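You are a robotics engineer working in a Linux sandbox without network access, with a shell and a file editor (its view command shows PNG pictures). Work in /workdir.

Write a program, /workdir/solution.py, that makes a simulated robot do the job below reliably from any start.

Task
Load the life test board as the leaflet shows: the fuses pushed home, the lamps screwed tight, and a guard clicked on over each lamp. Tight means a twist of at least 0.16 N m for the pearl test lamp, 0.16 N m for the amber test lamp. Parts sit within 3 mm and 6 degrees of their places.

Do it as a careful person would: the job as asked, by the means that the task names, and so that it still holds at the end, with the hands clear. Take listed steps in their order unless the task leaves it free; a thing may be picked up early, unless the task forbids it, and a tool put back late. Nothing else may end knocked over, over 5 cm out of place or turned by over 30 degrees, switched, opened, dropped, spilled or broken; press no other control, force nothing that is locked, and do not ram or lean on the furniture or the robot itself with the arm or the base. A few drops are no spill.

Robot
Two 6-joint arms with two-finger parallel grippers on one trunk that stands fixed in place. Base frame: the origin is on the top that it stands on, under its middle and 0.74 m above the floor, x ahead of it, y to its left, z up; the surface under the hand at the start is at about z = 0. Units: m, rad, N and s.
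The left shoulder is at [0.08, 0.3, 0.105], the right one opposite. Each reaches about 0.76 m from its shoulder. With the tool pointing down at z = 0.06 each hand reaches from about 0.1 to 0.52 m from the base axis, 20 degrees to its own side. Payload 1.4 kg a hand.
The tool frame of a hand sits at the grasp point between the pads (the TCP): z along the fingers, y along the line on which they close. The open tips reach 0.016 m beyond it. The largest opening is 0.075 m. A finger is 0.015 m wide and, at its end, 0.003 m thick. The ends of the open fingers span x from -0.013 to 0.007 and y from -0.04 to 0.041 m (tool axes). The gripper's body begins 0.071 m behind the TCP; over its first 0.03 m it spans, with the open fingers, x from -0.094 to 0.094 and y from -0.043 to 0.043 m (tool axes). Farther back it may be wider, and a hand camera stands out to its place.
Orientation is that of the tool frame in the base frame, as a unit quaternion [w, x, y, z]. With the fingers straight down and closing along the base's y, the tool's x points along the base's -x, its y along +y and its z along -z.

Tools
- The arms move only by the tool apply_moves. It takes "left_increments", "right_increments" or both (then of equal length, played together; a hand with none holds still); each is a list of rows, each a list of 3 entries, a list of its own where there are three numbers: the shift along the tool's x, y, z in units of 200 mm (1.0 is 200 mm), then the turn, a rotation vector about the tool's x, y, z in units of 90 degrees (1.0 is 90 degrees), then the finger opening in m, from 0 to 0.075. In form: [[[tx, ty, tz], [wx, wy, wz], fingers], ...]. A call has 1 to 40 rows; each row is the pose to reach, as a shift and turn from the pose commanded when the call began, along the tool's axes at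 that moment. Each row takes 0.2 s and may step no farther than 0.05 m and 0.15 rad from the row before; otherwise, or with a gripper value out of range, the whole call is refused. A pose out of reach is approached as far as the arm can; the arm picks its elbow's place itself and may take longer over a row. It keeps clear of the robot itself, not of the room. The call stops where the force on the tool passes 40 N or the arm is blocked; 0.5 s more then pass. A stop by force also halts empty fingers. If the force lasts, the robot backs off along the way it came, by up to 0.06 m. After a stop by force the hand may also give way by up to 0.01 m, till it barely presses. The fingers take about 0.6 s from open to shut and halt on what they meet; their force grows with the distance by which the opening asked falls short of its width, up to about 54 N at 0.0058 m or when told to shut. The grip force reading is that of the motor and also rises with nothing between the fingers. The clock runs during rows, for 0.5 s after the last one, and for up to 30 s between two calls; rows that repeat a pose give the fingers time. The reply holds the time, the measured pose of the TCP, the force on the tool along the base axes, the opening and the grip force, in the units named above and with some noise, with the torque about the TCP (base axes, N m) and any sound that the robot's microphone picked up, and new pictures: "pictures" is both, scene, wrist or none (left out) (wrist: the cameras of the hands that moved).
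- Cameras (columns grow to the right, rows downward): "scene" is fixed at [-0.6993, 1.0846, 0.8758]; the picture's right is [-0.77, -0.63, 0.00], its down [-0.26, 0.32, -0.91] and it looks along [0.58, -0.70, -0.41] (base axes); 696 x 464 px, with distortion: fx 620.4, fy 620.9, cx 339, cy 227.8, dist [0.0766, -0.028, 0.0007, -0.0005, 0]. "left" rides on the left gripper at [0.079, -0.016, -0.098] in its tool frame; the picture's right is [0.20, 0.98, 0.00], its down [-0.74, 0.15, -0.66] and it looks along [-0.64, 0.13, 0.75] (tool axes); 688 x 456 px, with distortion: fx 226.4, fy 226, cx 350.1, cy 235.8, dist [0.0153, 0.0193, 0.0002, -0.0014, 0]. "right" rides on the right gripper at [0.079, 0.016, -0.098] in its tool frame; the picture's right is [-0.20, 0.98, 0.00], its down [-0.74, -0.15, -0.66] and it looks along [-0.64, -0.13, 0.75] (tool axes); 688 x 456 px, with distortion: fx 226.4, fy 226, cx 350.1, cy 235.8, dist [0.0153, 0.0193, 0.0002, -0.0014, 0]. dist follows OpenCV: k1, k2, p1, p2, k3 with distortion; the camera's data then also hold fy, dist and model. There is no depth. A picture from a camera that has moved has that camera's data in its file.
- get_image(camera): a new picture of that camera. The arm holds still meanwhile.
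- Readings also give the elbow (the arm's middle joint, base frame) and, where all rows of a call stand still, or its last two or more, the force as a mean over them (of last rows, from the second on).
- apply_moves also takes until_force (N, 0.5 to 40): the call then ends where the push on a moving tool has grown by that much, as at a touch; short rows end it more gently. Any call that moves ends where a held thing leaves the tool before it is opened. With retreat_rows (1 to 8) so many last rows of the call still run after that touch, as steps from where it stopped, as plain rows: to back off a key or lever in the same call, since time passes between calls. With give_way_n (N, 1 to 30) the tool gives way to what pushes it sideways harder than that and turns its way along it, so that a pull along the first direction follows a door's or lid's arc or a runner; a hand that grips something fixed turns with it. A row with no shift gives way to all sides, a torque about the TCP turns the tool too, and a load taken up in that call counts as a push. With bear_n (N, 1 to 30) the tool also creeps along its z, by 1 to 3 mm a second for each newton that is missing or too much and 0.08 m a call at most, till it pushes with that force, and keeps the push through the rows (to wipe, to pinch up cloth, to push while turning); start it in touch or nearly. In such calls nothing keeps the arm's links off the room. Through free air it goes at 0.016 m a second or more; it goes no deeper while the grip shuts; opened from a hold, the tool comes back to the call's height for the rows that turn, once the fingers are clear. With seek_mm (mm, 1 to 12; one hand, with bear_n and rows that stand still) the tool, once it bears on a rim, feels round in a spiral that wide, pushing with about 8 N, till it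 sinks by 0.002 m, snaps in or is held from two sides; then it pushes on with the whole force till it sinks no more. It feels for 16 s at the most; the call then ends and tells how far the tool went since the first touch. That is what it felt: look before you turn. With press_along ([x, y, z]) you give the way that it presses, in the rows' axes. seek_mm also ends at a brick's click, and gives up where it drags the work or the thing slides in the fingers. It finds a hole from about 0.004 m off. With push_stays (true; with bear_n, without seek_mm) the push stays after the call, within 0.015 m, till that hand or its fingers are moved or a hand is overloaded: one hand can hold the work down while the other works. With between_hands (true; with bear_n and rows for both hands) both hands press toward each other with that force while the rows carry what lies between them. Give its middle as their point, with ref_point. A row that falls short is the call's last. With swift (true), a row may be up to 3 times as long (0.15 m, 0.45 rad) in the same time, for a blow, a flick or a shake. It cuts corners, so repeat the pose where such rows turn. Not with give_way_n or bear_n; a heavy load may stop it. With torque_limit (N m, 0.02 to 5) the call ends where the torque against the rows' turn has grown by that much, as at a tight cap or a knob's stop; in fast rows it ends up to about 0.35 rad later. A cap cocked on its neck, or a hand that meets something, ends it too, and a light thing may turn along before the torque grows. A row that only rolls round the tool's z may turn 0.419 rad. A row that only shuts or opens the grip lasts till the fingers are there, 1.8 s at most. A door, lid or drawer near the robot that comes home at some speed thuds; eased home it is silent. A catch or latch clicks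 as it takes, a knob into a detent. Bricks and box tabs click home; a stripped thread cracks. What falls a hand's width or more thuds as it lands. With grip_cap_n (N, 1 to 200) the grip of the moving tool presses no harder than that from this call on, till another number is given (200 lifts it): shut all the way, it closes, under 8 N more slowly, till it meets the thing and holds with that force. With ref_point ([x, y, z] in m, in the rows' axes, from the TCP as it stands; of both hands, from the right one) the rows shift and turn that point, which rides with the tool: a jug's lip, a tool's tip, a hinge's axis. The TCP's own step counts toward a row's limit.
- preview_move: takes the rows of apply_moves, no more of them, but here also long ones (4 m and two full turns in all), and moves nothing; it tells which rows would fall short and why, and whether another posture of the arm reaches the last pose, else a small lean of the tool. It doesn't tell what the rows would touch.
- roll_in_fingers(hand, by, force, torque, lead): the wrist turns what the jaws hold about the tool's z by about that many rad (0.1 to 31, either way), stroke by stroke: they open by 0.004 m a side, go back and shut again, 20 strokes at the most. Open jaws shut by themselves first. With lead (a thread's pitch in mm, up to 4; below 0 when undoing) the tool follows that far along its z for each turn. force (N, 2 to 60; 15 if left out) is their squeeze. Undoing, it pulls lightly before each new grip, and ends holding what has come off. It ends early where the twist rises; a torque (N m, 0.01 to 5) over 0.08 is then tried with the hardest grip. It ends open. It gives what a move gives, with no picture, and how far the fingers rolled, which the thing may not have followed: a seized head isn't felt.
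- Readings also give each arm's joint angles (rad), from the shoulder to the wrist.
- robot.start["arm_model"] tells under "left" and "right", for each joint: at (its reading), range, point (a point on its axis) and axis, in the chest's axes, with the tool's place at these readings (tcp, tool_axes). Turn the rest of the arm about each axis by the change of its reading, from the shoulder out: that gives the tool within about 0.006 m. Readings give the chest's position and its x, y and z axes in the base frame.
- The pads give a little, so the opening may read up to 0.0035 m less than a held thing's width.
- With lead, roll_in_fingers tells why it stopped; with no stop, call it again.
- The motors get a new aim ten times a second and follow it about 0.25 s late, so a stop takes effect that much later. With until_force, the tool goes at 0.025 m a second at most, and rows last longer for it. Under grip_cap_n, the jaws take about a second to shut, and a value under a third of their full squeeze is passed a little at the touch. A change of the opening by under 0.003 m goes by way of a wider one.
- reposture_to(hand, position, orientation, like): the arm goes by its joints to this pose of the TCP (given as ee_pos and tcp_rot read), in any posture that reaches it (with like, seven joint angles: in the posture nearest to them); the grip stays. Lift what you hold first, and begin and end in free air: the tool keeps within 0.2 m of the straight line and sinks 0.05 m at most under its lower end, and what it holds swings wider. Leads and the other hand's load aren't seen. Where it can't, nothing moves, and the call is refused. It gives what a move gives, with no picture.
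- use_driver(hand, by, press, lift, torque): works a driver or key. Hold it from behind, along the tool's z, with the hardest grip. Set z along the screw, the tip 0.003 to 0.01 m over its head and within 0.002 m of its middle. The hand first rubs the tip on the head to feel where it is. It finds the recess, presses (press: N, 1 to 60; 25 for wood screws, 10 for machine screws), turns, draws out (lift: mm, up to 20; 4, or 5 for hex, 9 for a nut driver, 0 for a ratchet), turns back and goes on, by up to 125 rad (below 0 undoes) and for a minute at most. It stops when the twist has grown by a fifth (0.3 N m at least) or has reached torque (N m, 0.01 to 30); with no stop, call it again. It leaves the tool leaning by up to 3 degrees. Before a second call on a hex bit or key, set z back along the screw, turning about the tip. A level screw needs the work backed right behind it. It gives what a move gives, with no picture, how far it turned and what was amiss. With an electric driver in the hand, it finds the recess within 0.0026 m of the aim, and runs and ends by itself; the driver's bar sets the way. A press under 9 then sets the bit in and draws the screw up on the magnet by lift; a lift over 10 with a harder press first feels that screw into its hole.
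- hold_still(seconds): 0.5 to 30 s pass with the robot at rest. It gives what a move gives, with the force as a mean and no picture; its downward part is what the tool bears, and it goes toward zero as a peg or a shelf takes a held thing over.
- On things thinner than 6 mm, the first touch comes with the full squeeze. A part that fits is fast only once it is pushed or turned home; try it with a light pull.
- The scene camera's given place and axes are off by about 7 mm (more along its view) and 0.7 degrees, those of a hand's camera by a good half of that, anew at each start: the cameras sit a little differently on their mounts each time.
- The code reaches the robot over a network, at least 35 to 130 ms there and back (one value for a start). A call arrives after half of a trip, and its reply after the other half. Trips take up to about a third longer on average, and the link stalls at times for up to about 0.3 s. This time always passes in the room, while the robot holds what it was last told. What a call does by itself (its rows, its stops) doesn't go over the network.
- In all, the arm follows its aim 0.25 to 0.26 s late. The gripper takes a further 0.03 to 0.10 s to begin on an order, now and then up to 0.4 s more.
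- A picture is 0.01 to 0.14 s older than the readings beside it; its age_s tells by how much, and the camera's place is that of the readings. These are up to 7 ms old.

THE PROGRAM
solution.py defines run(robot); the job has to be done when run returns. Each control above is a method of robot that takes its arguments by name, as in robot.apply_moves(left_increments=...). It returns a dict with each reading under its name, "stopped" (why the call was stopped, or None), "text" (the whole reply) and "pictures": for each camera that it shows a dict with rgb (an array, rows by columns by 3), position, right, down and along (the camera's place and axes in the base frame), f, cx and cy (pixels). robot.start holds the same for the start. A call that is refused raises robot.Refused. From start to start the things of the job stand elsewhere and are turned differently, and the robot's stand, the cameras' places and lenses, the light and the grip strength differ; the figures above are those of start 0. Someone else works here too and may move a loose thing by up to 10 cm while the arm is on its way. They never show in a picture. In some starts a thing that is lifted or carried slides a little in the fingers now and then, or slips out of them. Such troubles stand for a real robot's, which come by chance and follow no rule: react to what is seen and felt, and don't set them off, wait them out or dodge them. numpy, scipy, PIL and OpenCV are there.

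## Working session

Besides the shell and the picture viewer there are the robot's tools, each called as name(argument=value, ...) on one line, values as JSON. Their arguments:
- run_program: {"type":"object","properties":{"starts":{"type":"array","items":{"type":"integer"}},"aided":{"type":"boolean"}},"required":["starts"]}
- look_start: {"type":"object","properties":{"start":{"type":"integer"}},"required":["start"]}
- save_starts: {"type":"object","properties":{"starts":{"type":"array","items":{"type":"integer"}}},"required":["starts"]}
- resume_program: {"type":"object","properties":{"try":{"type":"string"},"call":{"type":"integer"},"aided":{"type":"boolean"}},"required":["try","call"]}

Start 0 reads:
time_s: 0.0
left_ee_pos: [0.397, 0.2941, 0.1177]
left_tcp_rot: [-0.003, -0.001, 1.0, -0.004]
left_ft_force: [0.1, -0.6, 0.2]
left_torque: [0.0, 0.01, 0.01]
left_grip_width: 0.075
left_gripper_force: 0.0
left_joint angles: [0.01, 0.433, 0.0, 1.328, 1.388, 1.562, 0.012]
left_elbow: [0.191, 0.2989, 0.3451]
right_ee_pos: [0.1586, -0.5383, 0.1248]
right_tcp_rot: [-0.007, 0.004, 1.0, 0.003]
right_ft_force: [0.6, 0.2, 0.2]
right_torque: [-0.01, 0.02, -0.01]
right_grip_width: 0.075
right_gripper_force: 0.0
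right_joint angles: [-1.028, 0.035, 0.0, 1.794, 1.326, 1.58, -1.018]
right_elbow: [0.0751, -0.3249, 0.3691]
chest position: [-0.0001, 0.0001, 0.105]
chest axes: [[1.0, 0.0, 0.0], [0.0, 1.0, 0.0], [0.0, 0.0, 1.0]]
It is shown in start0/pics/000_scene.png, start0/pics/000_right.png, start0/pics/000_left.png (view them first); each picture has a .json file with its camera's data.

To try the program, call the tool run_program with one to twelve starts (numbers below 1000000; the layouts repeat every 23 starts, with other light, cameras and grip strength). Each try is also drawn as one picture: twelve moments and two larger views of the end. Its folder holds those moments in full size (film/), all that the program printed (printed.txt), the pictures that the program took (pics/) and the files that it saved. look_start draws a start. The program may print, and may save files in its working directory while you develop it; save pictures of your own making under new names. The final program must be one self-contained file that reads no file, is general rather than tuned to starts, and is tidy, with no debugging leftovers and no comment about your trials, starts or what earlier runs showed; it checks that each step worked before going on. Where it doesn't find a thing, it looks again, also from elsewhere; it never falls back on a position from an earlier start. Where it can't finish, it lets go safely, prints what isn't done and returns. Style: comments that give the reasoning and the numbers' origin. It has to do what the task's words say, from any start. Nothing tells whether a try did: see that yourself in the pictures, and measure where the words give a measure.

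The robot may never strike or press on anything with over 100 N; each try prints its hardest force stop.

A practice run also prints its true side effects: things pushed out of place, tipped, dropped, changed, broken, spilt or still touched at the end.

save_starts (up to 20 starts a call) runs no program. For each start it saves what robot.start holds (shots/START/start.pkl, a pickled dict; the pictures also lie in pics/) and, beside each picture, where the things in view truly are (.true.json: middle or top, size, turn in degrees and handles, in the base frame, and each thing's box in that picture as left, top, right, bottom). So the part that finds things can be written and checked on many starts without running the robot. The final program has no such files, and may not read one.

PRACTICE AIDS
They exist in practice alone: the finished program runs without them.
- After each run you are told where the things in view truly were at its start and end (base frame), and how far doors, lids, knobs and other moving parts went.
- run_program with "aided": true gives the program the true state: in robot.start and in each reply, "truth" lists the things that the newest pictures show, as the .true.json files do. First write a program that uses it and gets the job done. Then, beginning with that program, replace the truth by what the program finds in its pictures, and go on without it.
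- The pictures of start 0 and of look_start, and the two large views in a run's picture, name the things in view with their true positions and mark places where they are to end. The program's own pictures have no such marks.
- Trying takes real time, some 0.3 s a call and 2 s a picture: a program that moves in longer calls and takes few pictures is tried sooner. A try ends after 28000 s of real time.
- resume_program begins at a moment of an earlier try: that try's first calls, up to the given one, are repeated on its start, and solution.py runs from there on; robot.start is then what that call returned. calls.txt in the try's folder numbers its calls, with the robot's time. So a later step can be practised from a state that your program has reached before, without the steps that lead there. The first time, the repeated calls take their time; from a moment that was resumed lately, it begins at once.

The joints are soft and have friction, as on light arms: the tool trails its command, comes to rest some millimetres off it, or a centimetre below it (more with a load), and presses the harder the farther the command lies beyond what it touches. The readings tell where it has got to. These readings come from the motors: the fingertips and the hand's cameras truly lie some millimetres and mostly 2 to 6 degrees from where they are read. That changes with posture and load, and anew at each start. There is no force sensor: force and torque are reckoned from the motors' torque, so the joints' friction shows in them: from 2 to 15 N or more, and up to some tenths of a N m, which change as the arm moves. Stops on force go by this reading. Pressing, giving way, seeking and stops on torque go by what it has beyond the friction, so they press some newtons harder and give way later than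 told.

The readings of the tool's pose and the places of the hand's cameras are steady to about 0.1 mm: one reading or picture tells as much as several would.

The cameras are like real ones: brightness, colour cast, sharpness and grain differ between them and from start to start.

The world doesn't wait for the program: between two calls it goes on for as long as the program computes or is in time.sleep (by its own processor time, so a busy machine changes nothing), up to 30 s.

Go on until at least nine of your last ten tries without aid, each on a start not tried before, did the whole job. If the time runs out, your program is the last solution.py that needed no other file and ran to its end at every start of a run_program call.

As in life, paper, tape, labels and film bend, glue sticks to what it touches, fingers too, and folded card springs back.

```bash
cd /workdir; ls -laR . | head -50; cat start0/pics/*.json; nproc; free -g; python3 -c "import cv2, numpy, scipy; print(cv2.__version__, numpy.__version__, scipy.__version__)"
```

```text
.:
total 16
drwxr-xr-x  4 agent agent 4096 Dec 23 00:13 .
drwxr-xr-x 22 root  root  4096 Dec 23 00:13 ..
drwxr-xr-x  2 agent agent 4096 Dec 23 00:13 pics
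drwxr-xr-x  3 agent agent 4096 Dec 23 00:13 start0

./pics:
total 8
drwxr-xr-x 2 agent agent 4096 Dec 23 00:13 .
drwxr-xr-x 4 agent agent 4096 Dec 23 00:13 ..

./start0:
total 12
drwxr-xr-x 3 agent agent 4096 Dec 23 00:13 .
drwxr-xr-x 4 agent agent 4096 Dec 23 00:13 ..
drwxr-xr-x 2 agent agent 4096 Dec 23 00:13 pics

./start0/pics:
total 1336
drwxr-xr-x 2 agent agent   4096 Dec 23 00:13 .
drwxr-xr-x 3 agent agent   4096 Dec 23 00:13 ..
-rw-r--r-- 1 agent agent    275 Jan  1  1970 000_left.json
-rw-r--r-- 1 agent agent 395078 Jan  1  1970 000_left.png
-rw-r--r-- 1 agent agent    278 Jan  1  1970 000_right.json
-rw-r--r-- 1 agent agent 449888 Jan  1  1970 000_right.png
-rw-r--r-- 1 agent agent    277 Jan  1  1970 000_scene.json
-rw-r--r-- 1 agent agent 496934 Jan  1  1970 000_scene.png
{"position": [0.3186, 0.279, 0.2162], "right": [-0.2059, 0.9785, -0.0087], "down": [0.7423, 0.162, 0.6501], "along": [0.6376, 0.1274, -0.7598], "f": 226.4, "cx": 350.1, "cy": 235.8, "fy": 226.0, "dist": [0.0153, 0.0193, 0.0002, -0.0014, 0], "model": "radial", "age_s": 0.037}{"position": [0.0826, -0.5227, 0.2249], "right": [0.2113, 0.9774, 0.0032], "down": [0.7466, -0.1635, 0.6448], "along": [0.6308, -0.1339, -0.7643], "f": 226.4, "cx": 350.1, "cy": 235.8, "fy": 226.0, "dist": [0.0153, 0.0193, 0.0002, -0.0014, 0], "model": "radial", "age_s": 0.042}{"position": [-0.6993, 1.0846, 0.8758], "right": [-0.7732, -0.6342, 0.0], "down": [-0.2621, 0.3196, -0.9106], "along": [0.5775, -0.704, -0.4133], "f": 620.4, "cx": 339.0, "cy": 227.8, "fy": 620.9, "dist": [0.0766, -0.028, 0.0007, -0.0005, 0], "model": "radial", "age_s": 0.078}2
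               total        used        free      shared  buff/cache   available
Mem:               3           0           3           0           0           3
Swap:              0           0           0
4.12.0 2.3.5 1.16.1
```

View /workdir/start0/pics/000_scene.png

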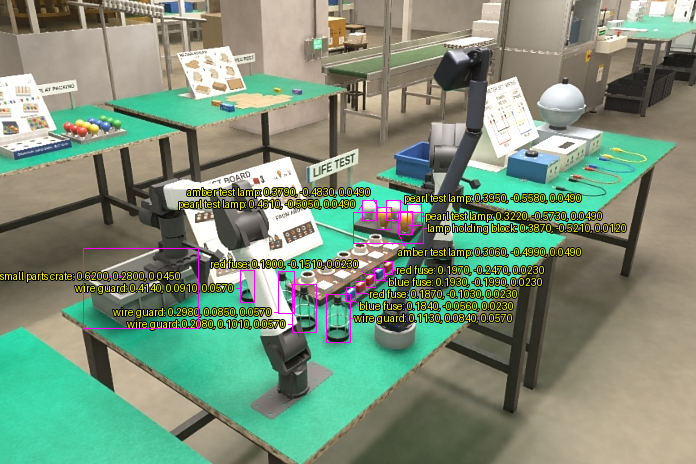

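View /workdir/start0/pics/000_left.png

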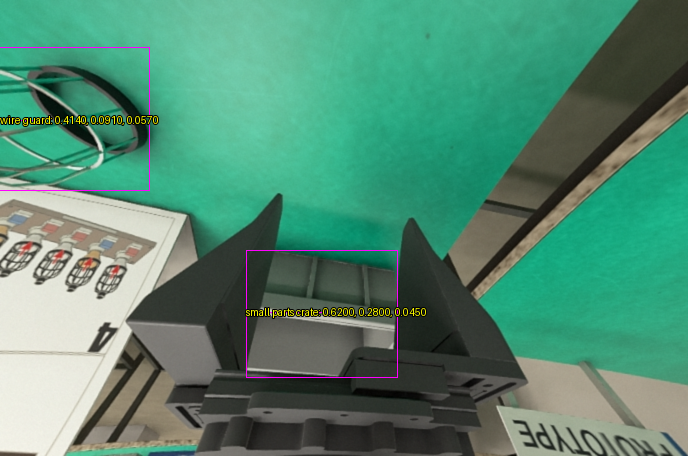

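View /workdir/start0/pics/000_right.png

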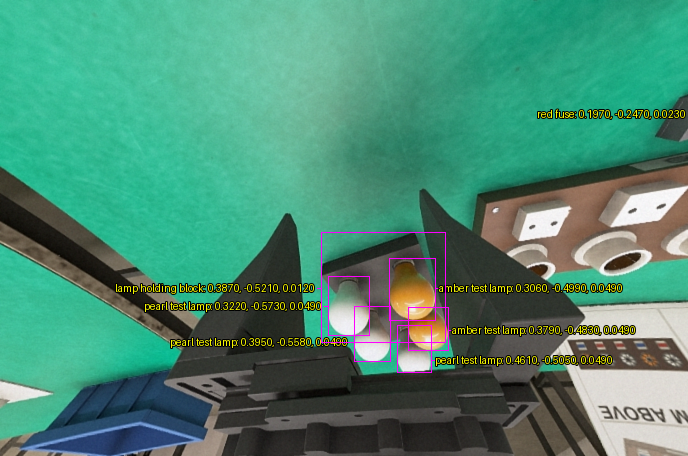

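save_starts(starts=[0,1,2,3,4,5,6,7,8,9,10,11,12,13,14,15,16,17,18,19])

```text
shots/0: start.pkl, pics/000_scene.true.json, pics/000_right.true.json, pics/000_left.true.json
shots/1: start.pkl, pics/000_scene.true.json, pics/000_right.true.json, pics/000_left.true.json
shots/2: start.pkl, pics/000_scene.true.json, pics/000_right.true.json, pics/000_left.true.json
shots/3: start.pkl, pics/000_scene.true.json, pics/000_right.true.json, pics/000_left.true.json
shots/4: start.pkl, pics/000_scene.true.json, pics/000_right.true.json, pics/000_left.true.json
shots/5: start.pkl, pics/000_scene.true.json, pics/000_right.true.json, pics/000_left.true.json
shots/6: start.pkl, pics/000_scene.true.json, pics/000_right.true.json, pics/000_left.true.json
shots/7: start.pkl, pics/000_scene.true.json, pics/000_right.true.json, pics/000_left.true.json
shots/8: start.pkl, pics/000_scene.true.json, pics/000_right.true.json, pics/000_left.true.json
shots/9: start.pkl, pics/000_scene.true.json, pics/000_right.true.json, pics/000_left.true.json
shots/10: start.pkl, pics/000_scene.true.json, pics/000_right.true.json, pics/000_left.true.json
shots/11: start.pkl, pics/000_scene.true.json, pics/000_right.true.json, pics/000_left.true.json
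shots/12: start.pkl, pics/000_scene.true.json, pics/000_right.true.json, pics/000_left.true.json
shots/13: start.pkl, pics/000_scene.true.json, pics/000_right.true.json, pics/000_left.true.json
shots/14: start.pkl, pics/000_scene.true.json, pics/000_right.true.json, pics/000_left.true.json
shots/15: start.pkl, pics/000_scene.true.json, pics/000_right.true.json, pics/000_left.true.json
shots/16: start.pkl, pics/000_scene.true.json, pics/000_right.true.json, pics/000_left.true.json
shots/17: start.pkl, pics/000_scene.true.json, pics/000_right.true.json, pics/000_left.true.json
shots/18: start.pkl, pics/000_scene.true.json, pics/000_right.true.json, pics/000_left.true.json
shots/19: start.pkl, pics/000_scene.true.json, pics/000_right.true.json, pics/000_left.true.json
```

save_starts(starts=[20,21,22,23,24,25])

```text
shots/20: start.pkl, pics/000_scene.true.json, pics/000_right.true.json, pics/000_left.true.json
shots/21: start.pkl, pics/000_scene.true.json, pics/000_right.true.json, pics/000_left.true.json
shots/22: start.pkl, pics/000_scene.true.json, pics/000_right.true.json, pics/000_left.true.json
shots/23: start.pkl, pics/000_scene.true.json, pics/000_right.true.json, pics/000_left.true.json
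shots/24: start.pkl, pics/000_scene.true.json, pics/000_right.true.json, pics/000_left.true.json
shots/25: start.pkl, pics/000_scene.true.json, pics/000_right.true.json, pics/000_left.true.json
```

```bash
cd /workdir; ls shots/0/pics; cat shots/0/pics/000_scene.true.json; echo; python3 -c "
import pickle,pprint
d=pickle.load(open('shots/0/start.pkl','rb'))
for k,v in d.items():
    if k=='pictures':
        for c,p in v.items(): print(c,{a:(b.shape if a=='rgb' else b) for a,b in p.items()})
    else: print(k, v)
"
```

```text
000_left.json
000_left.png
000_left.true.json
000_right.json
000_right.png
000_right.true.json
000_scene.json
000_scene.png
000_scene.true.json
{"time_s": 0.0, "things": [{"name": "red fuse", "centre": [0.187, -0.103, 0.023], "size": [0.03, 0.014, 0.036], "yaw": -86.0, "tilt": 0, "foot_top_z": [0.005, 0.041], "box": [355, 281, 365, 293]}, {"name": "blue fuse", "centre": [0.193, -0.199, 0.023], "size": [0.03, 0.014, 0.036], "yaw": -86.0, "tilt": 0, "foot_top_z": [0.005, 0.041], "box": [374, 268, 384, 280]}, {"name": "red fuse", "centre": [0.19, -0.151, 0.023], "size": [0.03, 0.014, 0.036], "yaw": -86.0, "tilt": 0, "foot_top_z": [0.005, 0.041], "box": [365, 274, 375, 287]}, {"name": "red fuse", "centre": [0.197, -0.247, 0.023], "size": [0.03, 0.014, 0.036], "yaw": -86.0, "tilt": 0, "foot_top_z": [0.005, 0.041], "box": [383, 261, 392, 274]}, {"name": "blue fuse", "centre": [0.184, -0.056, 0.023], "size": [0.03, 0.014, 0.036], "yaw": -86.0, "tilt": 0, "foot_top_z": [0.005, 0.041], "box": [346, 287, 355, 301]}, {"name": "pearl test lamp", "centre": [0.395, -0.558, 0.049], "size": [0.049, 0.049, 0.088], "yaw": -78.0, "tilt": 0, "foot_top_z": [0.005, 0.093], "box": [386, 200, 400, 220]}, {"name": "amber test lamp", "centre": [0.306, -0.499, 0.049], "size":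 [0.049, 0.049, 0.088], "yaw": -78.0, "tilt": 0, "foot_top_z": [0.005, 0.093], "box": [398, 211, 412, 234]}, {"name": "pearl test lamp", "centre": [0.461, -0.505, 0.049], "size": [0.049, 0.049, 0.088], "yaw": -78.0, "tilt": 0, "foot_top_z": [0.005, 0.093], "box": [362, 200, 376, 220]}, {"name": "pearl test lamp", "centre": [0.322, -0.573, 0.049], "size": [0.049, 0.049, 0.088], "yaw": -78.0, "tilt": 0, "foot_top_z": [0.005, 0.093], "box": [407, 204, 421, 225]}, {"name": "amber test lamp", "centre": [0.379, -0.483, 0.049], "size": [0.049, 0.049, 0.088], "yaw": -78.0, "tilt": 0, "foot_top_z": [0.005, 0.093], "box": [377, 207, 391, 229]}, {"name": "wire guard", "centre": [0.113, 0.084, 0.057], "size": [0.059, 0.059, 0.114], "yaw": -99.0, "tilt": 0, "foot_top_z": [0.0, 0.114], "box": [326, 294, 350, 342]}, {"name": "wire guard", "centre": [0.208, 0.101, 0.057], "size": [0.059, 0.059, 0.114], "yaw": -67.0, "tilt": 0, "foot_top_z": [0.0, 0.114], "box": [292, 284, 316, 332]}, {"name": "wire guard", "centre": [0.298, 0.085, 0.057], "size": [0.059, 0.059, 0.114], "yaw": -107.0, "tilt": 0, "foot_top_z": [0.0, 0.114], "box": [278, 271, 294, 313]}, {"name": "wire guard", "centre": [0.414, 0.091, 0.057], "size": [0.059, 0.059, 0.114], "yaw": -108.0, "tilt": 0, "foot_top_z": [0.0, 0.114], "box": [240, 270, 254, 302]}, {"name": "small parts crate", "centre": [0.62, 0.28, 0.045], "size": [0.24, 0.17, 0.09], "yaw": -91.0, "tilt": 0, "foot_top_z": [0.0, 0.09], "box": [83, 248, 198, 328]}, {"name": "lamp holding block", "centre": [0.387, -0.521, 0.012], "size": [0.13, 0.205, 0.023], "yaw": -78.0, "tilt": 0, "foot_top_z": [0.0, 0.023], "box": [353, 212, 423, 243]}]}
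stopped None
text time_s: 0.0
left_ee_pos: [0.397, 0.2941, 0.1177]
left_tcp_rot: [-0.003, -0.001, 1.0, -0.004]
left_ft_force: [0.1, -0.6, 0.2]
left_torque: [0.0, 0.01, 0.01]
left_grip_width: 0.075
left_gripper_force: 0.0
left_joint angles: [0.01, 0.433, 0.0, 1.328, 1.388, 1.562, 0.012]
left_elbow: [0.191, 0.2989, 0.3451]
right_ee_pos: [0.1586, -0.5383, 0.1248]
right_tcp_rot: [-0.007, 0.004, 1.0, 0.003]
right_ft_force: [0.6, 0.2, 0.2]
right_torque: [-0.01, 0.02, -0.01]
right_grip_width: 0.075
right_gripper_force: 0.0
right_joint angles: [-1.028, 0.035, 0.0, 1.794, 1.326, 1.58, -1.018]
right_elbow: [0.0751, -0.3249, 0.3691]
chest position: [-0.0001, 0.0001, 0.105]
chest axes: [[1.0, 0.0, 0.0], [0.0, 1.0, 0.0], [0.0, 0.0, 1.0]]
time_s 0.0
left_ee_pos [0.397, 0.2941, 0.1177]
left_tcp_rot [-0.003, -0.001, 1.0, -0.004]
left_ft_force [0.1, -0.6, 0.2]
left_torque [0.0, 0.01, 0.01]
left_grip_width 0.075
left_gripper_force 0.0
left_joint angles [0.01, 0.433, 0.0, 1.328, 1.388, 1.562, 0.012]
left_elbow [0.191, 0.2989, 0.3451]
right_ee_pos [0.1586, -0.5383, 0.1248]
right_tcp_rot [-0.007, 0.004, 1.0, 0.003]
right_ft_force [0.6, 0.2, 0.2]
right_torque [-0.01, 0.02, -0.01]
right_grip_width 0.075
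right_gripper_force 0.0
right_joint angles [-1.028, 0.035, 0.0, 1.794, 1.326, 1.58, -1.018]
right_elbow [0.0751, -0.3249, 0.3691]
chest position [-0.0001, 0.0001, 0.105]
chest axes [[1.0, 0.0, 0.0], [0.0, 1.0, 0.0], [0.0, 0.0, 1.0]]
scene {'position': array([-0.6993,  1.0846,  0.8758]), 'right': array([-0.7732, -0.6342,  0.    ]), 'down': array([-0.2621,  0.3196, -0.9106]), 'along': array([ 0.5775, -0.704 , -0.4133]), 'f': 620.4, 'cx': 339.0, 'cy': 227.8, 'fy': 620.9, 'dist': array([ 0.0766, -0.028 ,  0.0007, -0.0005,  0.    ]), 'model': 'radial', 'age_s': 0.078, 'rgb': (464, 696, 3)}
right {'position': array([ 0.0826, -0.5227,  0.2249]), 'right': array([0.2113, 0.9774, 0.0032]), 'down': array([ 0.7466, -0.1635,  0.6448]), 'along': array([ 0.6308, -0.1339, -0.7643]), 'f': 226.4, 'cx': 350.1, 'cy': 235.8, 'fy': 226.0, 'dist': array([ 0.0153,  0.0193,  0.0002, -0.0014,  0.    ]), 'model': 'radial', 'age_s': 0.042, 'rgb': (456, 688, 3)}
left {'position': array([0.3186, 0.279 , 0.2162]), 'right': array([-0.2059,  0.9785, -0.0087]), 'down': array([0.7423, 0.162 , 0.6501]), 'along': array([ 0.6376,  0.1274, -0.7598]), 'f': 226.4, 'cx': 350.1, 'cy': 235.8, 'fy': 226.0, 'dist': array([ 0.0153,  0.0193,  0.0002, -0.0014,  0.    ]), 'model': 'radial', 'age_s': 0.037, 'rgb': (456, 688, 3)}
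arm_model {'left': {'at': [0.01047, 0.43214, 0.0, 1.32802, 1.38789, 1.56137, 0.01274], 'range': [[-2.58309, 3.01942], [-1.53589, 2.05949], [0.0, 0.0], [0.03491, 3.05433], [-1.53589, 1.53589], [0.03491, 3.10669], [-2.05949, 2.05949]], 'point': [[0.06, 0.3, -0.0409], [0.08, 0.2998, 0.0], [0.08, 0.2998, 0.0], [0.1906, 0.2986, 0.2398], [0.4425, 0.2959, 0.2526], [0.4815, 0.2956, 0.1783], [0.4418, 0.2956, 0.1433]], 'axis': [[0.0, 0.0, -1.0], [0.0105, 0.9999, 0.0], [0.0, 0.0, 0.0], [0.0105, 0.9999, 0.0], [0.0105, 0.9999, 0.0], [0.9999, -0.0105, -0.0064], [0.0065, 0.0094, 0.9999]], 'slides': [False, False, False, False, False, False, False], 'tcp': [0.3969, 0.2943, 0.0126], 'tool_axes': [[-1.0, -0.0022, 0.0065], [-0.0022, 1.0, -0.0094], [-0.0065, -0.0094, -0.9999]]}, 'right': {'at': [-1.0273, 0.03421, 0.0, 1.7935, 1.32715, 1.57952, -1.0177], 'range': [[-2.58309, 3.01942], [-1.53589, 2.05949], [0.0, 0.0], [0.03491, 3.05433], [-1.53589, 1.53589], [0.03491, 3.10669], [-2.05949, 2.05949]], 'point': [[0.06, -0.3, -0.0409], [0.0704, -0.3171, 0.0], [0.0704, -0.3171, 0.0], [0.075, -0.3249, 0.2639], [0.2055, -0.5407, 0.2596], [0.2253, -0.5737, 0.1851], [0.2044, -0.5396, 0.1503]], 'axis': [[0.0, 0.0, 1.0], [0.8559, 0.5171, 0.0], [0.0, 0.0, 0.0], [0.8559, 0.5171, 0.0], [0.8559, 0.5171, 0.0], [-0.517, 0.8559, 0.0134], [-0.0144, 0.007, -0.9999]], 'slides': [False, False, False, False, False, False, False], 'tcp': [0.1585, -0.5383, 0.02], 'tool_axes': [[-0.9999, 0.0096, 0.0145], [0.0097, 0.9999, 0.0068], [-0.0144, 0.007, -0.9999]]}}
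```

```bash
cd /workdir; mkdir -p tmp; cat > mont.py <<'E'
import sys,cv2,numpy as np
def mont(files,out,cols=2,scale=1.0,crop=None):
    ims=[]
    for f in files:
        im=cv2.imread(f) if isinstance(f,str) else f
        if crop: im=im[crop[1]:crop[3],crop[0]:crop[2]]
        im=cv2.resize(im,None,fx=scale,fy=scale,interpolation=cv2.INTER_CUBIC if scale>1 else cv2.INTER_AREA)
        if isinstance(f,str): cv2.putText(im,f[-28:],(3,12),0,0.4,(0,255,255),1)
        ims.append(im)
    h=max(i.shape[0] for i in ims);w=max(i.shape[1] for i in ims)
    rows=(len(ims)+cols-1)//cols
    M=np.zeros((rows*h,cols*w,3),np.uint8)
    for k,i in enumerate(ims): M[k//cols*h:k//cols*h+i.shape[0],k%cols*w:k%cols*w+i.shape[1]]=i
    cv2.imwrite(out,M)
if __name__=='__main__':
    mont(sys.argv[4:],sys.argv[1],int(sys.argv[2]),float(sys.argv[3]))
E
python3 mont.py tmp/a.png 3 1 shots/{0,1,2,3,4,5,6,7,8}/pics/000_scene.png
```

```text
(no output)
```

View /workdir/tmp/a.png

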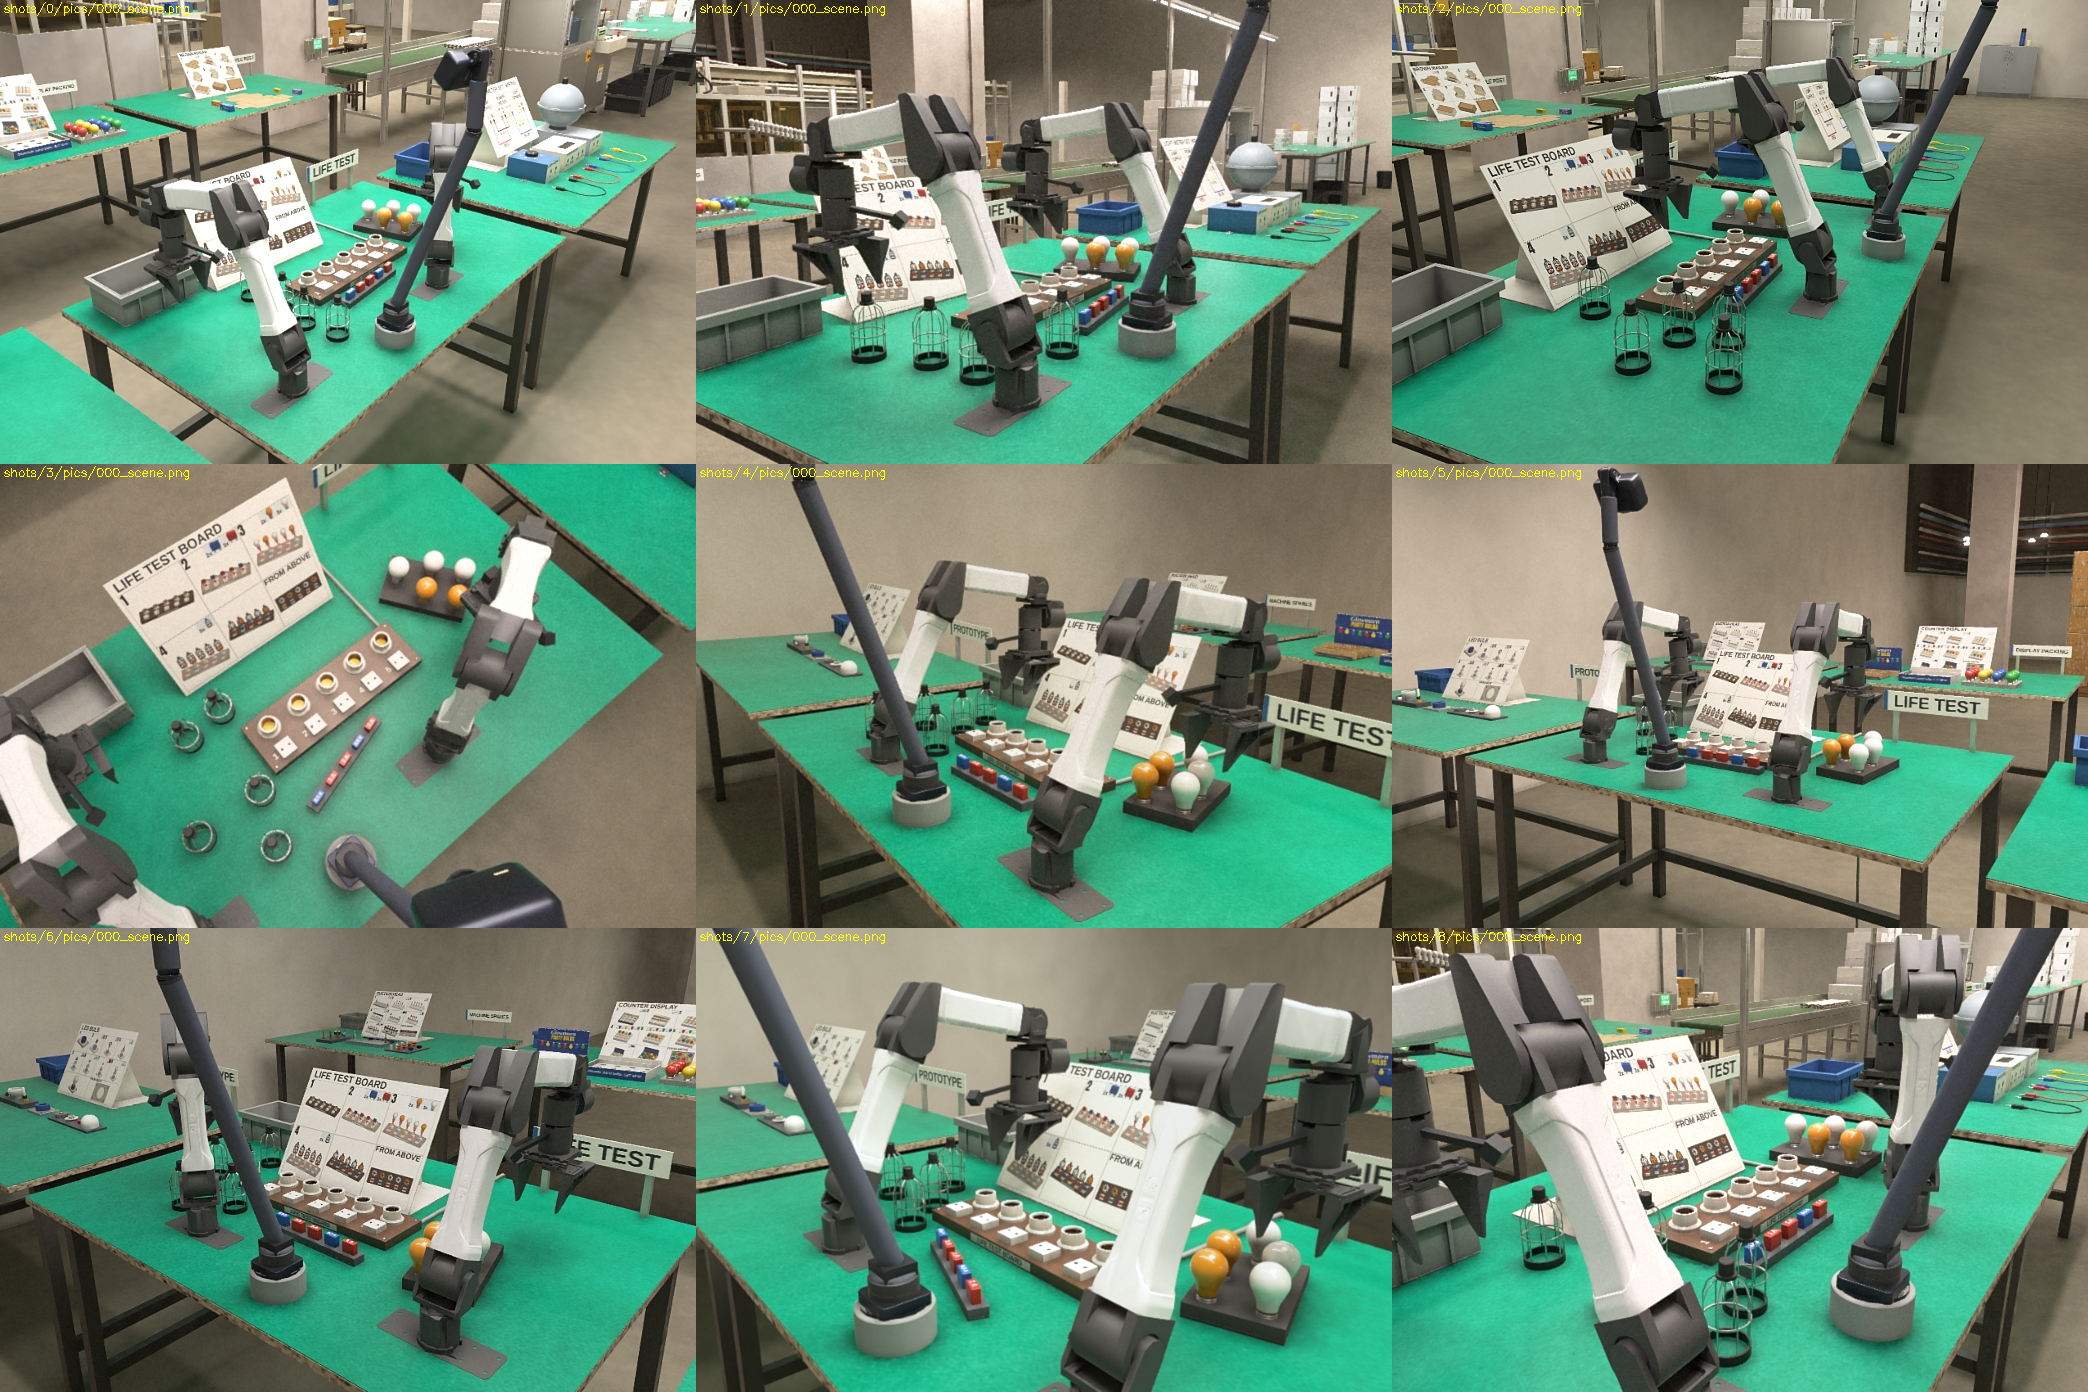

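```bash
cd /workdir; python3 mont.py tmp/a.png 3 1 shots/{9,10,11,12,13,14,15,16,17}/pics/000_scene.png; python3 mont.py tmp/b.png 3 1 shots/{18,19,20,21,22,23,24,25}/pics/000_scene.png
python3 - <<'E'
import json,glob,pickle
for s in range(26):
    T={}
    for c in ['scene','left','right']:
        for t in json.load(open(f'shots/{s}/pics/000_{c}.true.json'))['things']:
            T[(t['name'],tuple(t['centre']))]=t
    d=pickle.load(open(f'shots/{s}/start.pkl','rb'))
    print(s,'L',d['left_ee_pos'],'R',d['right_ee_pos'])
    for nm in ['fuse','test lamp','guard']:
        print('   ',nm,' '.join('%s(%d,%d|%d)'%(k[0][0],k[1][0]*1000,k[1][1]*1000,t['yaw']) for k,t in sorted(T.items(),key=lambda a:-a[0][1][1]) if nm in k[0]))
    print('   ',[(k[0][:8],k[1],t['yaw']) for k,t in T.items() if not any(n in k[0] for n in ['fuse','test lamp','guard'])])
E
```

```text
0 L [0.397, 0.2941, 0.1177] R [0.1586, -0.5383, 0.1248]
    fuse b(184,-56|-86) r(187,-103|-86) r(190,-151|-86) b(193,-199|-86) r(197,-247|-86)
    test lamp a(379,-483|-78) a(306,-499|-78) p(461,-505|-78) p(395,-558|-78) p(322,-573|-78)
    guard w(208,101|-67) w(414,91|-108) w(298,85|-107) w(113,84|-99)
    [('small pa', (0.62, 0.28, 0.045), -91.0), ('lamp hol', (0.387, -0.521, 0.012), -78.0)]
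1 L [0.3972, 0.2936, 0.1285] R [0.3981, -0.2938, 0.1292]
    fuse b(132,-11|-82) r(139,-59|-82) r(146,-106|-82) b(153,-154|-82) r(159,-201|-82)
    test lamp a(322,-381|-72) p(405,-394|-72) a(251,-403|-72) p(345,-453|-72) p(273,-476|-72)
    guard w(369,305|-70) w(159,269|-108) w(260,269|-97) w(216,161|-123) w(106,109|-64)
    [('lamp hol', (0.333, -0.417, 0.012), -72.0)]
2 L [0.397, 0.2943, 0.1177] R [0.3977, -0.2939, 0.1251]
    fuse b(188,425|-89) r(189,377|-89) r(190,329|-89) f(190,329|-89) b(191,281|-89) r(191,233|-89)
    test lamp a(343,-7|-84) a(269,-16|-84) p(422,-37|-84) p(351,-83|-84)
    guard w(252,687|-125) w(98,671|-78) w(227,582|-89) w(421,560|-128) w(144,557|-73)
    [('leaflet', (0.582, 0.377, 0.133), -92.0)]
3 L [0.3967, 0.2938, 0.1185] R [0.1583, -0.5382, 0.1252]
    fuse b(137,-28|-74) r(150,-74|-74) r(163,-120|-74) b(176,-166|-74) r(189,-213|-74)
    test lamp p(435,-508|-56) a(352,-519|-56) a(290,-562|-56) p(395,-582|-56) p(333,-624|-56)
    guard w(227,202|-65) w(417,108|-81) w(115,94|-82) w(225,55|-89) w(428,18|-94)
    [('small pa', (0.62, 0.28, 0.045), -91.0)]
4 L [0.3974, 0.2944, 0.1237] R [0.3983, -0.2937, 0.1193]
    fuse b(154,126|-87) r(157,78|-87) r(159,30|-87) b(162,-18|-87) r(165,-66|-87)
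    test lamp a(408,-184|-70) p(492,-195|-70) a(338,-210|-70) p(434,-256|-70) p(363,-281|-70)
    guard w(108,461|-110) w(234,461|-102) w(386,412|-111) w(293,372|-68) w(171,277|-63)
    [('lamp hol', (0.421, -0.22, 0.012), -70.0)]
5 L [0.3974, 0.2943, 0.118] R [0.3976, -0.2943, 0.1249]
    fuse b(192,63|-89) r(193,15|-89) r(194,-33|-89) b(195,-81|-89) r(196,-129|-89)
    test lamp a(289,-303|-96) a(364,-310|-96) p(435,-355|-96) p(282,-378|-96) p(356,-386|-96)
    guard w(390,405|-91) w(372,295|-83) w(202,241|-66) w(135,140|-109)
    [('lamp hol', (0.36, -0.348, 0.012), -96.0), ('leaflet', (0.579, 0.099, 0.133), -98.0)]
6 L [0.2045, 0.5186, 0.1455] R [0.3976, -0.2942, 0.1249]
    fuse b(167,163|-91) r(166,115|-91) r(165,67|-91) b(164,19|-91) r(163,-29|-91)
    test lamp a(250,-169|-76) a(177,-187|-76) p(332,-188|-76) p(268,-243|-76)
    guard w(281,532|-68) w(433,491|-108) w(111,441|-65) w(295,420|-111) w(175,334|-78)
    [('lamp hol', (0.259, -0.206, 0.012), -76.0), ('leaflet', (0.489, 0.21, 0.133), -89.0)]
7 L [0.3971, 0.2942, 0.1168] R [0.3976, -0.2949, 0.125]
    fuse b(170,167|-109) r(154,121|-109) r(138,76|-109) b(123,30|-109) r(107,-15|-109)
    test lamp a(416,-194|-71) p(499,-205|-71) a(345,-219|-71) p(441,-265|-71) p(371,-290|-71)
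    guard w(244,479|-84) w(361,438|-83) w(272,360|-95) w(189,305|-103)
    [('lamp hol', (0.429, -0.23, 0.012), -71.0), ('leaflet', (0.541, 0.184, 0.133), -91.0)]
8 L [0.3985, 0.2945, 0.1133] R [0.1582, -0.5383, 0.126]
    fuse b(181,-16|-91) r(180,-64|-91) r(179,-112|-91) b(178,-160|-91) r(177,-208|-91)
    test lamp a(243,-479|-90) a(318,-479|-90) p(394,-516|-90) p(319,-555|-90) p(244,-555|-90)
    guard w(106,158|-74) w(444,134|-122) w(140,69|-83) w(309,64|-92)
    [('lamp hol', (0.319, -0.517, 0.012), -90.0), ('small pa', (0.62, 0.28, 0.045), -91.0)]
9 L [0.3971, 0.294, 0.1168] R [0.398, -0.2941, 0.1245]
    fuse b(163,-41|-93) r(160,-89|-93) r(158,-137|-93) b(156,-185|-93) r(153,-233|-93)
    test lamp a(161,-459|-114) a(230,-489|-114) p(130,-528|-114) p(282,-555|-114) p(198,-559|-114)
    guard w(252,208|-84) w(463,139|-83) w(117,130|-55) w(245,93|-78) w(161,36|-93)
    [('leaflet', (0.523, -0.15, 0.133), -87.0)]
10 L [0.3979, 0.2946, 0.1176] R [0.1583, -0.5388, 0.1252]
    fuse b(187,-34|-104) r(175,-81|-104) r(164,-127|-104) b(152,-174|-104)
    test lamp a(319,-475|-91) a(394,-476|-91) p(468,-515|-91) p(317,-551|-91) p(392,-552|-91)
    guard w(172,189|-93) w(447,119|-73) w(208,108|-88) w(306,89|-79) w(113,57|-61)
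    [('small pa', (0.62, 0.28, 0.045), -91.0), ('lamp hol', (0.393, -0.514, 0.012), -91.0)]
11 L [0.3974, 0.2948, 0.1179] R [0.398, -0.2948, 0.1247]
    fuse b(185,224|-104) f(162,131|-104) b(151,84|-104) r(139,38|-104)
    test lamp a(234,-120|-118) a(300,-155|-118) p(198,-187|-118) p(264,-222|-118) p(348,-224|-118)
    guard w(209,516|-77) w(297,466|-76) w(109,444|-77) w(381,444|-84) w(183,343|-99)
    [('leaflet', (0.553, 0.257, 0.133), -84.0), ('lamp hol', (0.282, -0.189, 0.012), -118.0)]
12 L [0.3969, 0.2941, 0.1189] R [0.3974, -0.2947, 0.1255]
    fuse r(170,-59|-80) r(179,-106|-80) b(187,-153|-80) r(196,-200|-80)
    test lamp a(211,-459|-114) a(279,-490|-114) p(180,-529|-114) p(332,-555|-114) p(248,-559|-114)
    guard w(293,191|-99) w(220,100|-87) w(381,95|-81) w(300,89|-87) w(133,86|-85)
    [('small pa', (0.62, 0.28, 0.045), -91.0), ('leaflet', (0.555, -0.075, 0.133), -89.0)]
13 L [0.3975, 0.2945, 0.1219] R [0.3966, -0.2932, 0.1073]
    fuse b(153,121|-89) r(154,73|-89) r(155,25|-89) b(156,-23|-89) r(157,-71|-89)
    test lamp a(313,-210|-92) a(388,-213|-92) p(461,-253|-92) p(310,-286|-92) p(385,-289|-92)
    guard w(259,491|-99) w(133,424|-90) w(390,415|-76) w(225,390|-90) w(161,283|-108)
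    [('lamp hol', (0.386, -0.251, 0.012), -92.0)]
14 L [0.3967, 0.2938, 0.1055] R [0.3985, -0.2948, 0.1268]
    fuse b(163,119|-82) r(169,72|-82) r(175,24|-82) f(175,24|-82) b(182,-24|-82) r(188,-71|-82)
    test lamp p(356,-208|-77) p(292,-262|-77) p(219,-279|-77)
    guard w(325,504|-110) w(157,490|-67) w(387,416|-96) w(196,394|-53) w(304,374|-84)
    [('leaflet', (0.54, 0.212, 0.133), -88.0), ('lamp hol', (0.283, -0.225, 0.012), -77.0)]
15 L [0.3974, 0.2946, 0.1143] R [0.3987, -0.2942, 0.1245]
    fuse b(170,231|-99) r(162,184|-99) r(154,136|-99) f(154,136|-99) b(147,89|-99) r(139,42|-99)
    test lamp a(197,-84|-101) a(271,-98|-101) p(338,-149|-101) p(183,-159|-101) p(257,-172|-101)
    guard w(416,522|-106) w(290,504|-81) w(109,471|-82)
    [('leaflet', (0.593, 0.324, 0.133), -91.0), ('lamp hol', (0.264, -0.135, 0.012), -101.0)]
16 L [0.2212, 0.5127, 0.1196] R [0.3975, -0.2943, 0.1248]
    fuse r(143,164|-87) r(145,116|-87) b(148,68|-87) r(151,20|-87)
    test lamp a(367,-210|-86) a(292,-215|-86) p(445,-242|-86) p(373,-286|-86) p(298,-291|-86)
    guard w(292,514|-102) w(119,445|-109) w(215,419|-121) w(397,413|-106) w(306,379|-98)
    [('lamp hol', (0.37, -0.248, 0.012), -86.0), ('small pa', (0.62, 0.58, 0.045), -91.0)]
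17 L [0.3982, 0.2941, 0.1177] R [0.3977, -0.2945, 0.1253]
    fuse b(180,38|-85) r(184,-10|-85) r(188,-58|-85) b(192,-106|-85) r(195,-154|-85)
    test lamp a(368,-275|-75) p(450,-293|-75) a(295,-295|-75) p(387,-349|-75) p(315,-368|-75)
    guard w(251,398|-115) w(147,389|-111) w(355,330|-91) w(216,257|-120) w(129,154|-84)
    [('lamp hol', (0.378, -0.312, 0.012), -75.0)]
18 L [0.3975, 0.2946, 0.1179] R [0.1587, -0.5379, 0.1246]
    fuse b(155,-22|-95) r(150,-70|-95) r(146,-118|-95) b(142,-166|-95) r(138,-214|-95)
    test lamp p(424,-419|-52) a(341,-434|-52) a(282,-480|-52) p(387,-494|-52) p(328,-540|-52)
    guard w(263,283|-84) w(362,203|-91) w(254,192|-90) w(90,141|-103) w(173,109|-94)
    [('lamp hol', (0.364, -0.464, 0.012), -52.0)]
19 L [0.3972, 0.2937, 0.1231] R [0.3978, -0.2941, 0.1201]
    fuse b(185,-25|-91) r(184,-73|-91) r(183,-121|-91) b(183,-169|-91) r(182,-217|-91)
    test lamp a(340,-386|-101) a(414,-401|-101) p(480,-453|-101) p(325,-460|-101) p(399,-475|-101)
    guard w(346,306|-91) w(182,270|-88) w(294,193|-55) w(205,157|-86) w(83,97|-61)
    [('lamp hol', (0.406, -0.438, 0.012), -101.0)]
20 L [0.3975, 0.2942, 0.1174] R [0.3978, -0.2941, 0.1245]
    fuse b(162,268|-87) r(164,221|-87) r(167,173|-87) b(169,125|-87) r(172,77|-87)
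    test lamp a(317,-195|-104) p(381,-250|-104) p(226,-250|-104) p(299,-268|-104)
    guard w(187,510|-120) w(305,481|-92) w(217,406|-94) w(348,393|-85) w(420,291|-86)
    [('lamp hol', (0.308, -0.232, 0.012), -104.0), ('leaflet', (0.595, 0.196, 0.133), -97.0)]
21 L [0.397, 0.2938, 0.1192] R [0.3976, -0.2939, 0.1262]
    fuse b(198,287|-100) r(189,240|-100) r(181,193|-100) b(172,146|-100) r(164,98|-100)
    test lamp a(180,-127|-101) a(254,-141|-101) p(320,-193|-101) p(166,-202|-101) p(239,-216|-101)
    guard w(330,560|-101) w(99,442|-63) w(302,437|-82) w(396,422|-74)
    [('leaflet', (0.572, 0.206, 0.133), -90.0), ('lamp hol', (0.247, -0.179, 0.012), -101.0)]
22 L [0.3982, 0.2936, 0.1178] R [0.3978, -0.2946, 0.125]
    fuse b(199,219|-95) f(192,123|-95) r(184,28|-95)
    test lamp a(250,-154|-72) p(333,-167|-72) a(179,-178|-72) p(274,-226|-72) p(203,-250|-72)
    guard w(277,540|-53) w(398,491|-88) w(116,476|-108) w(297,437|-111) w(188,352|-99)
    [('leaflet', (0.57, 0.201, 0.133), -81.0), ('lamp hol', (0.262, -0.19, 0.012), -72.0), ('small pa', (0.62, 0.63, 0.045), -91.0)]
23 L [0.3969, 0.2944, 0.1175] R [0.1585, -0.5383, 0.1251]
    fuse b(184,-56|-86) r(187,-103|-86) r(190,-151|-86) b(193,-199|-86) r(197,-247|-86)
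    test lamp a(379,-483|-78) a(306,-499|-78) p(461,-505|-78) p(395,-558|-78) p(322,-573|-78)
    guard w(210,205|-88) w(208,101|-67) w(414,91|-108) w(298,85|-107) w(113,84|-99)
    [('small pa', (0.62, 0.28, 0.045), -91.0)]
24 L [0.3974, 0.2935, 0.1286] R [0.398, -0.2939, 0.1291]
    fuse b(132,-11|-82) r(139,-59|-82) r(146,-106|-82) b(153,-154|-82) r(159,-201|-82)
    test lamp a(322,-381|-72) p(405,-394|-72) a(251,-403|-72) p(345,-453|-72) p(273,-476|-72)
    guard w(369,305|-70) w(159,269|-108) w(260,269|-97) w(216,161|-123) w(106,109|-64)
    [('lamp hol', (0.333, -0.417, 0.012), -72.0)]
25 L [0.397, 0.2942, 0.1178] R [0.3978, -0.2939, 0.1251]
    fuse b(188,425|-89) r(189,377|-89) r(190,329|-89) f(190,329|-89) b(191,281|-89) r(191,233|-89)
    test lamp a(343,-7|-84) a(269,-16|-84) p(422,-37|-84) p(351,-83|-84)
    guard w(252,687|-125) w(98,671|-78) w(227,582|-89) w(421,560|-128) w(144,557|-73)
    [('leaflet', (0.582, 0.377, 0.133), -92.0)]
```

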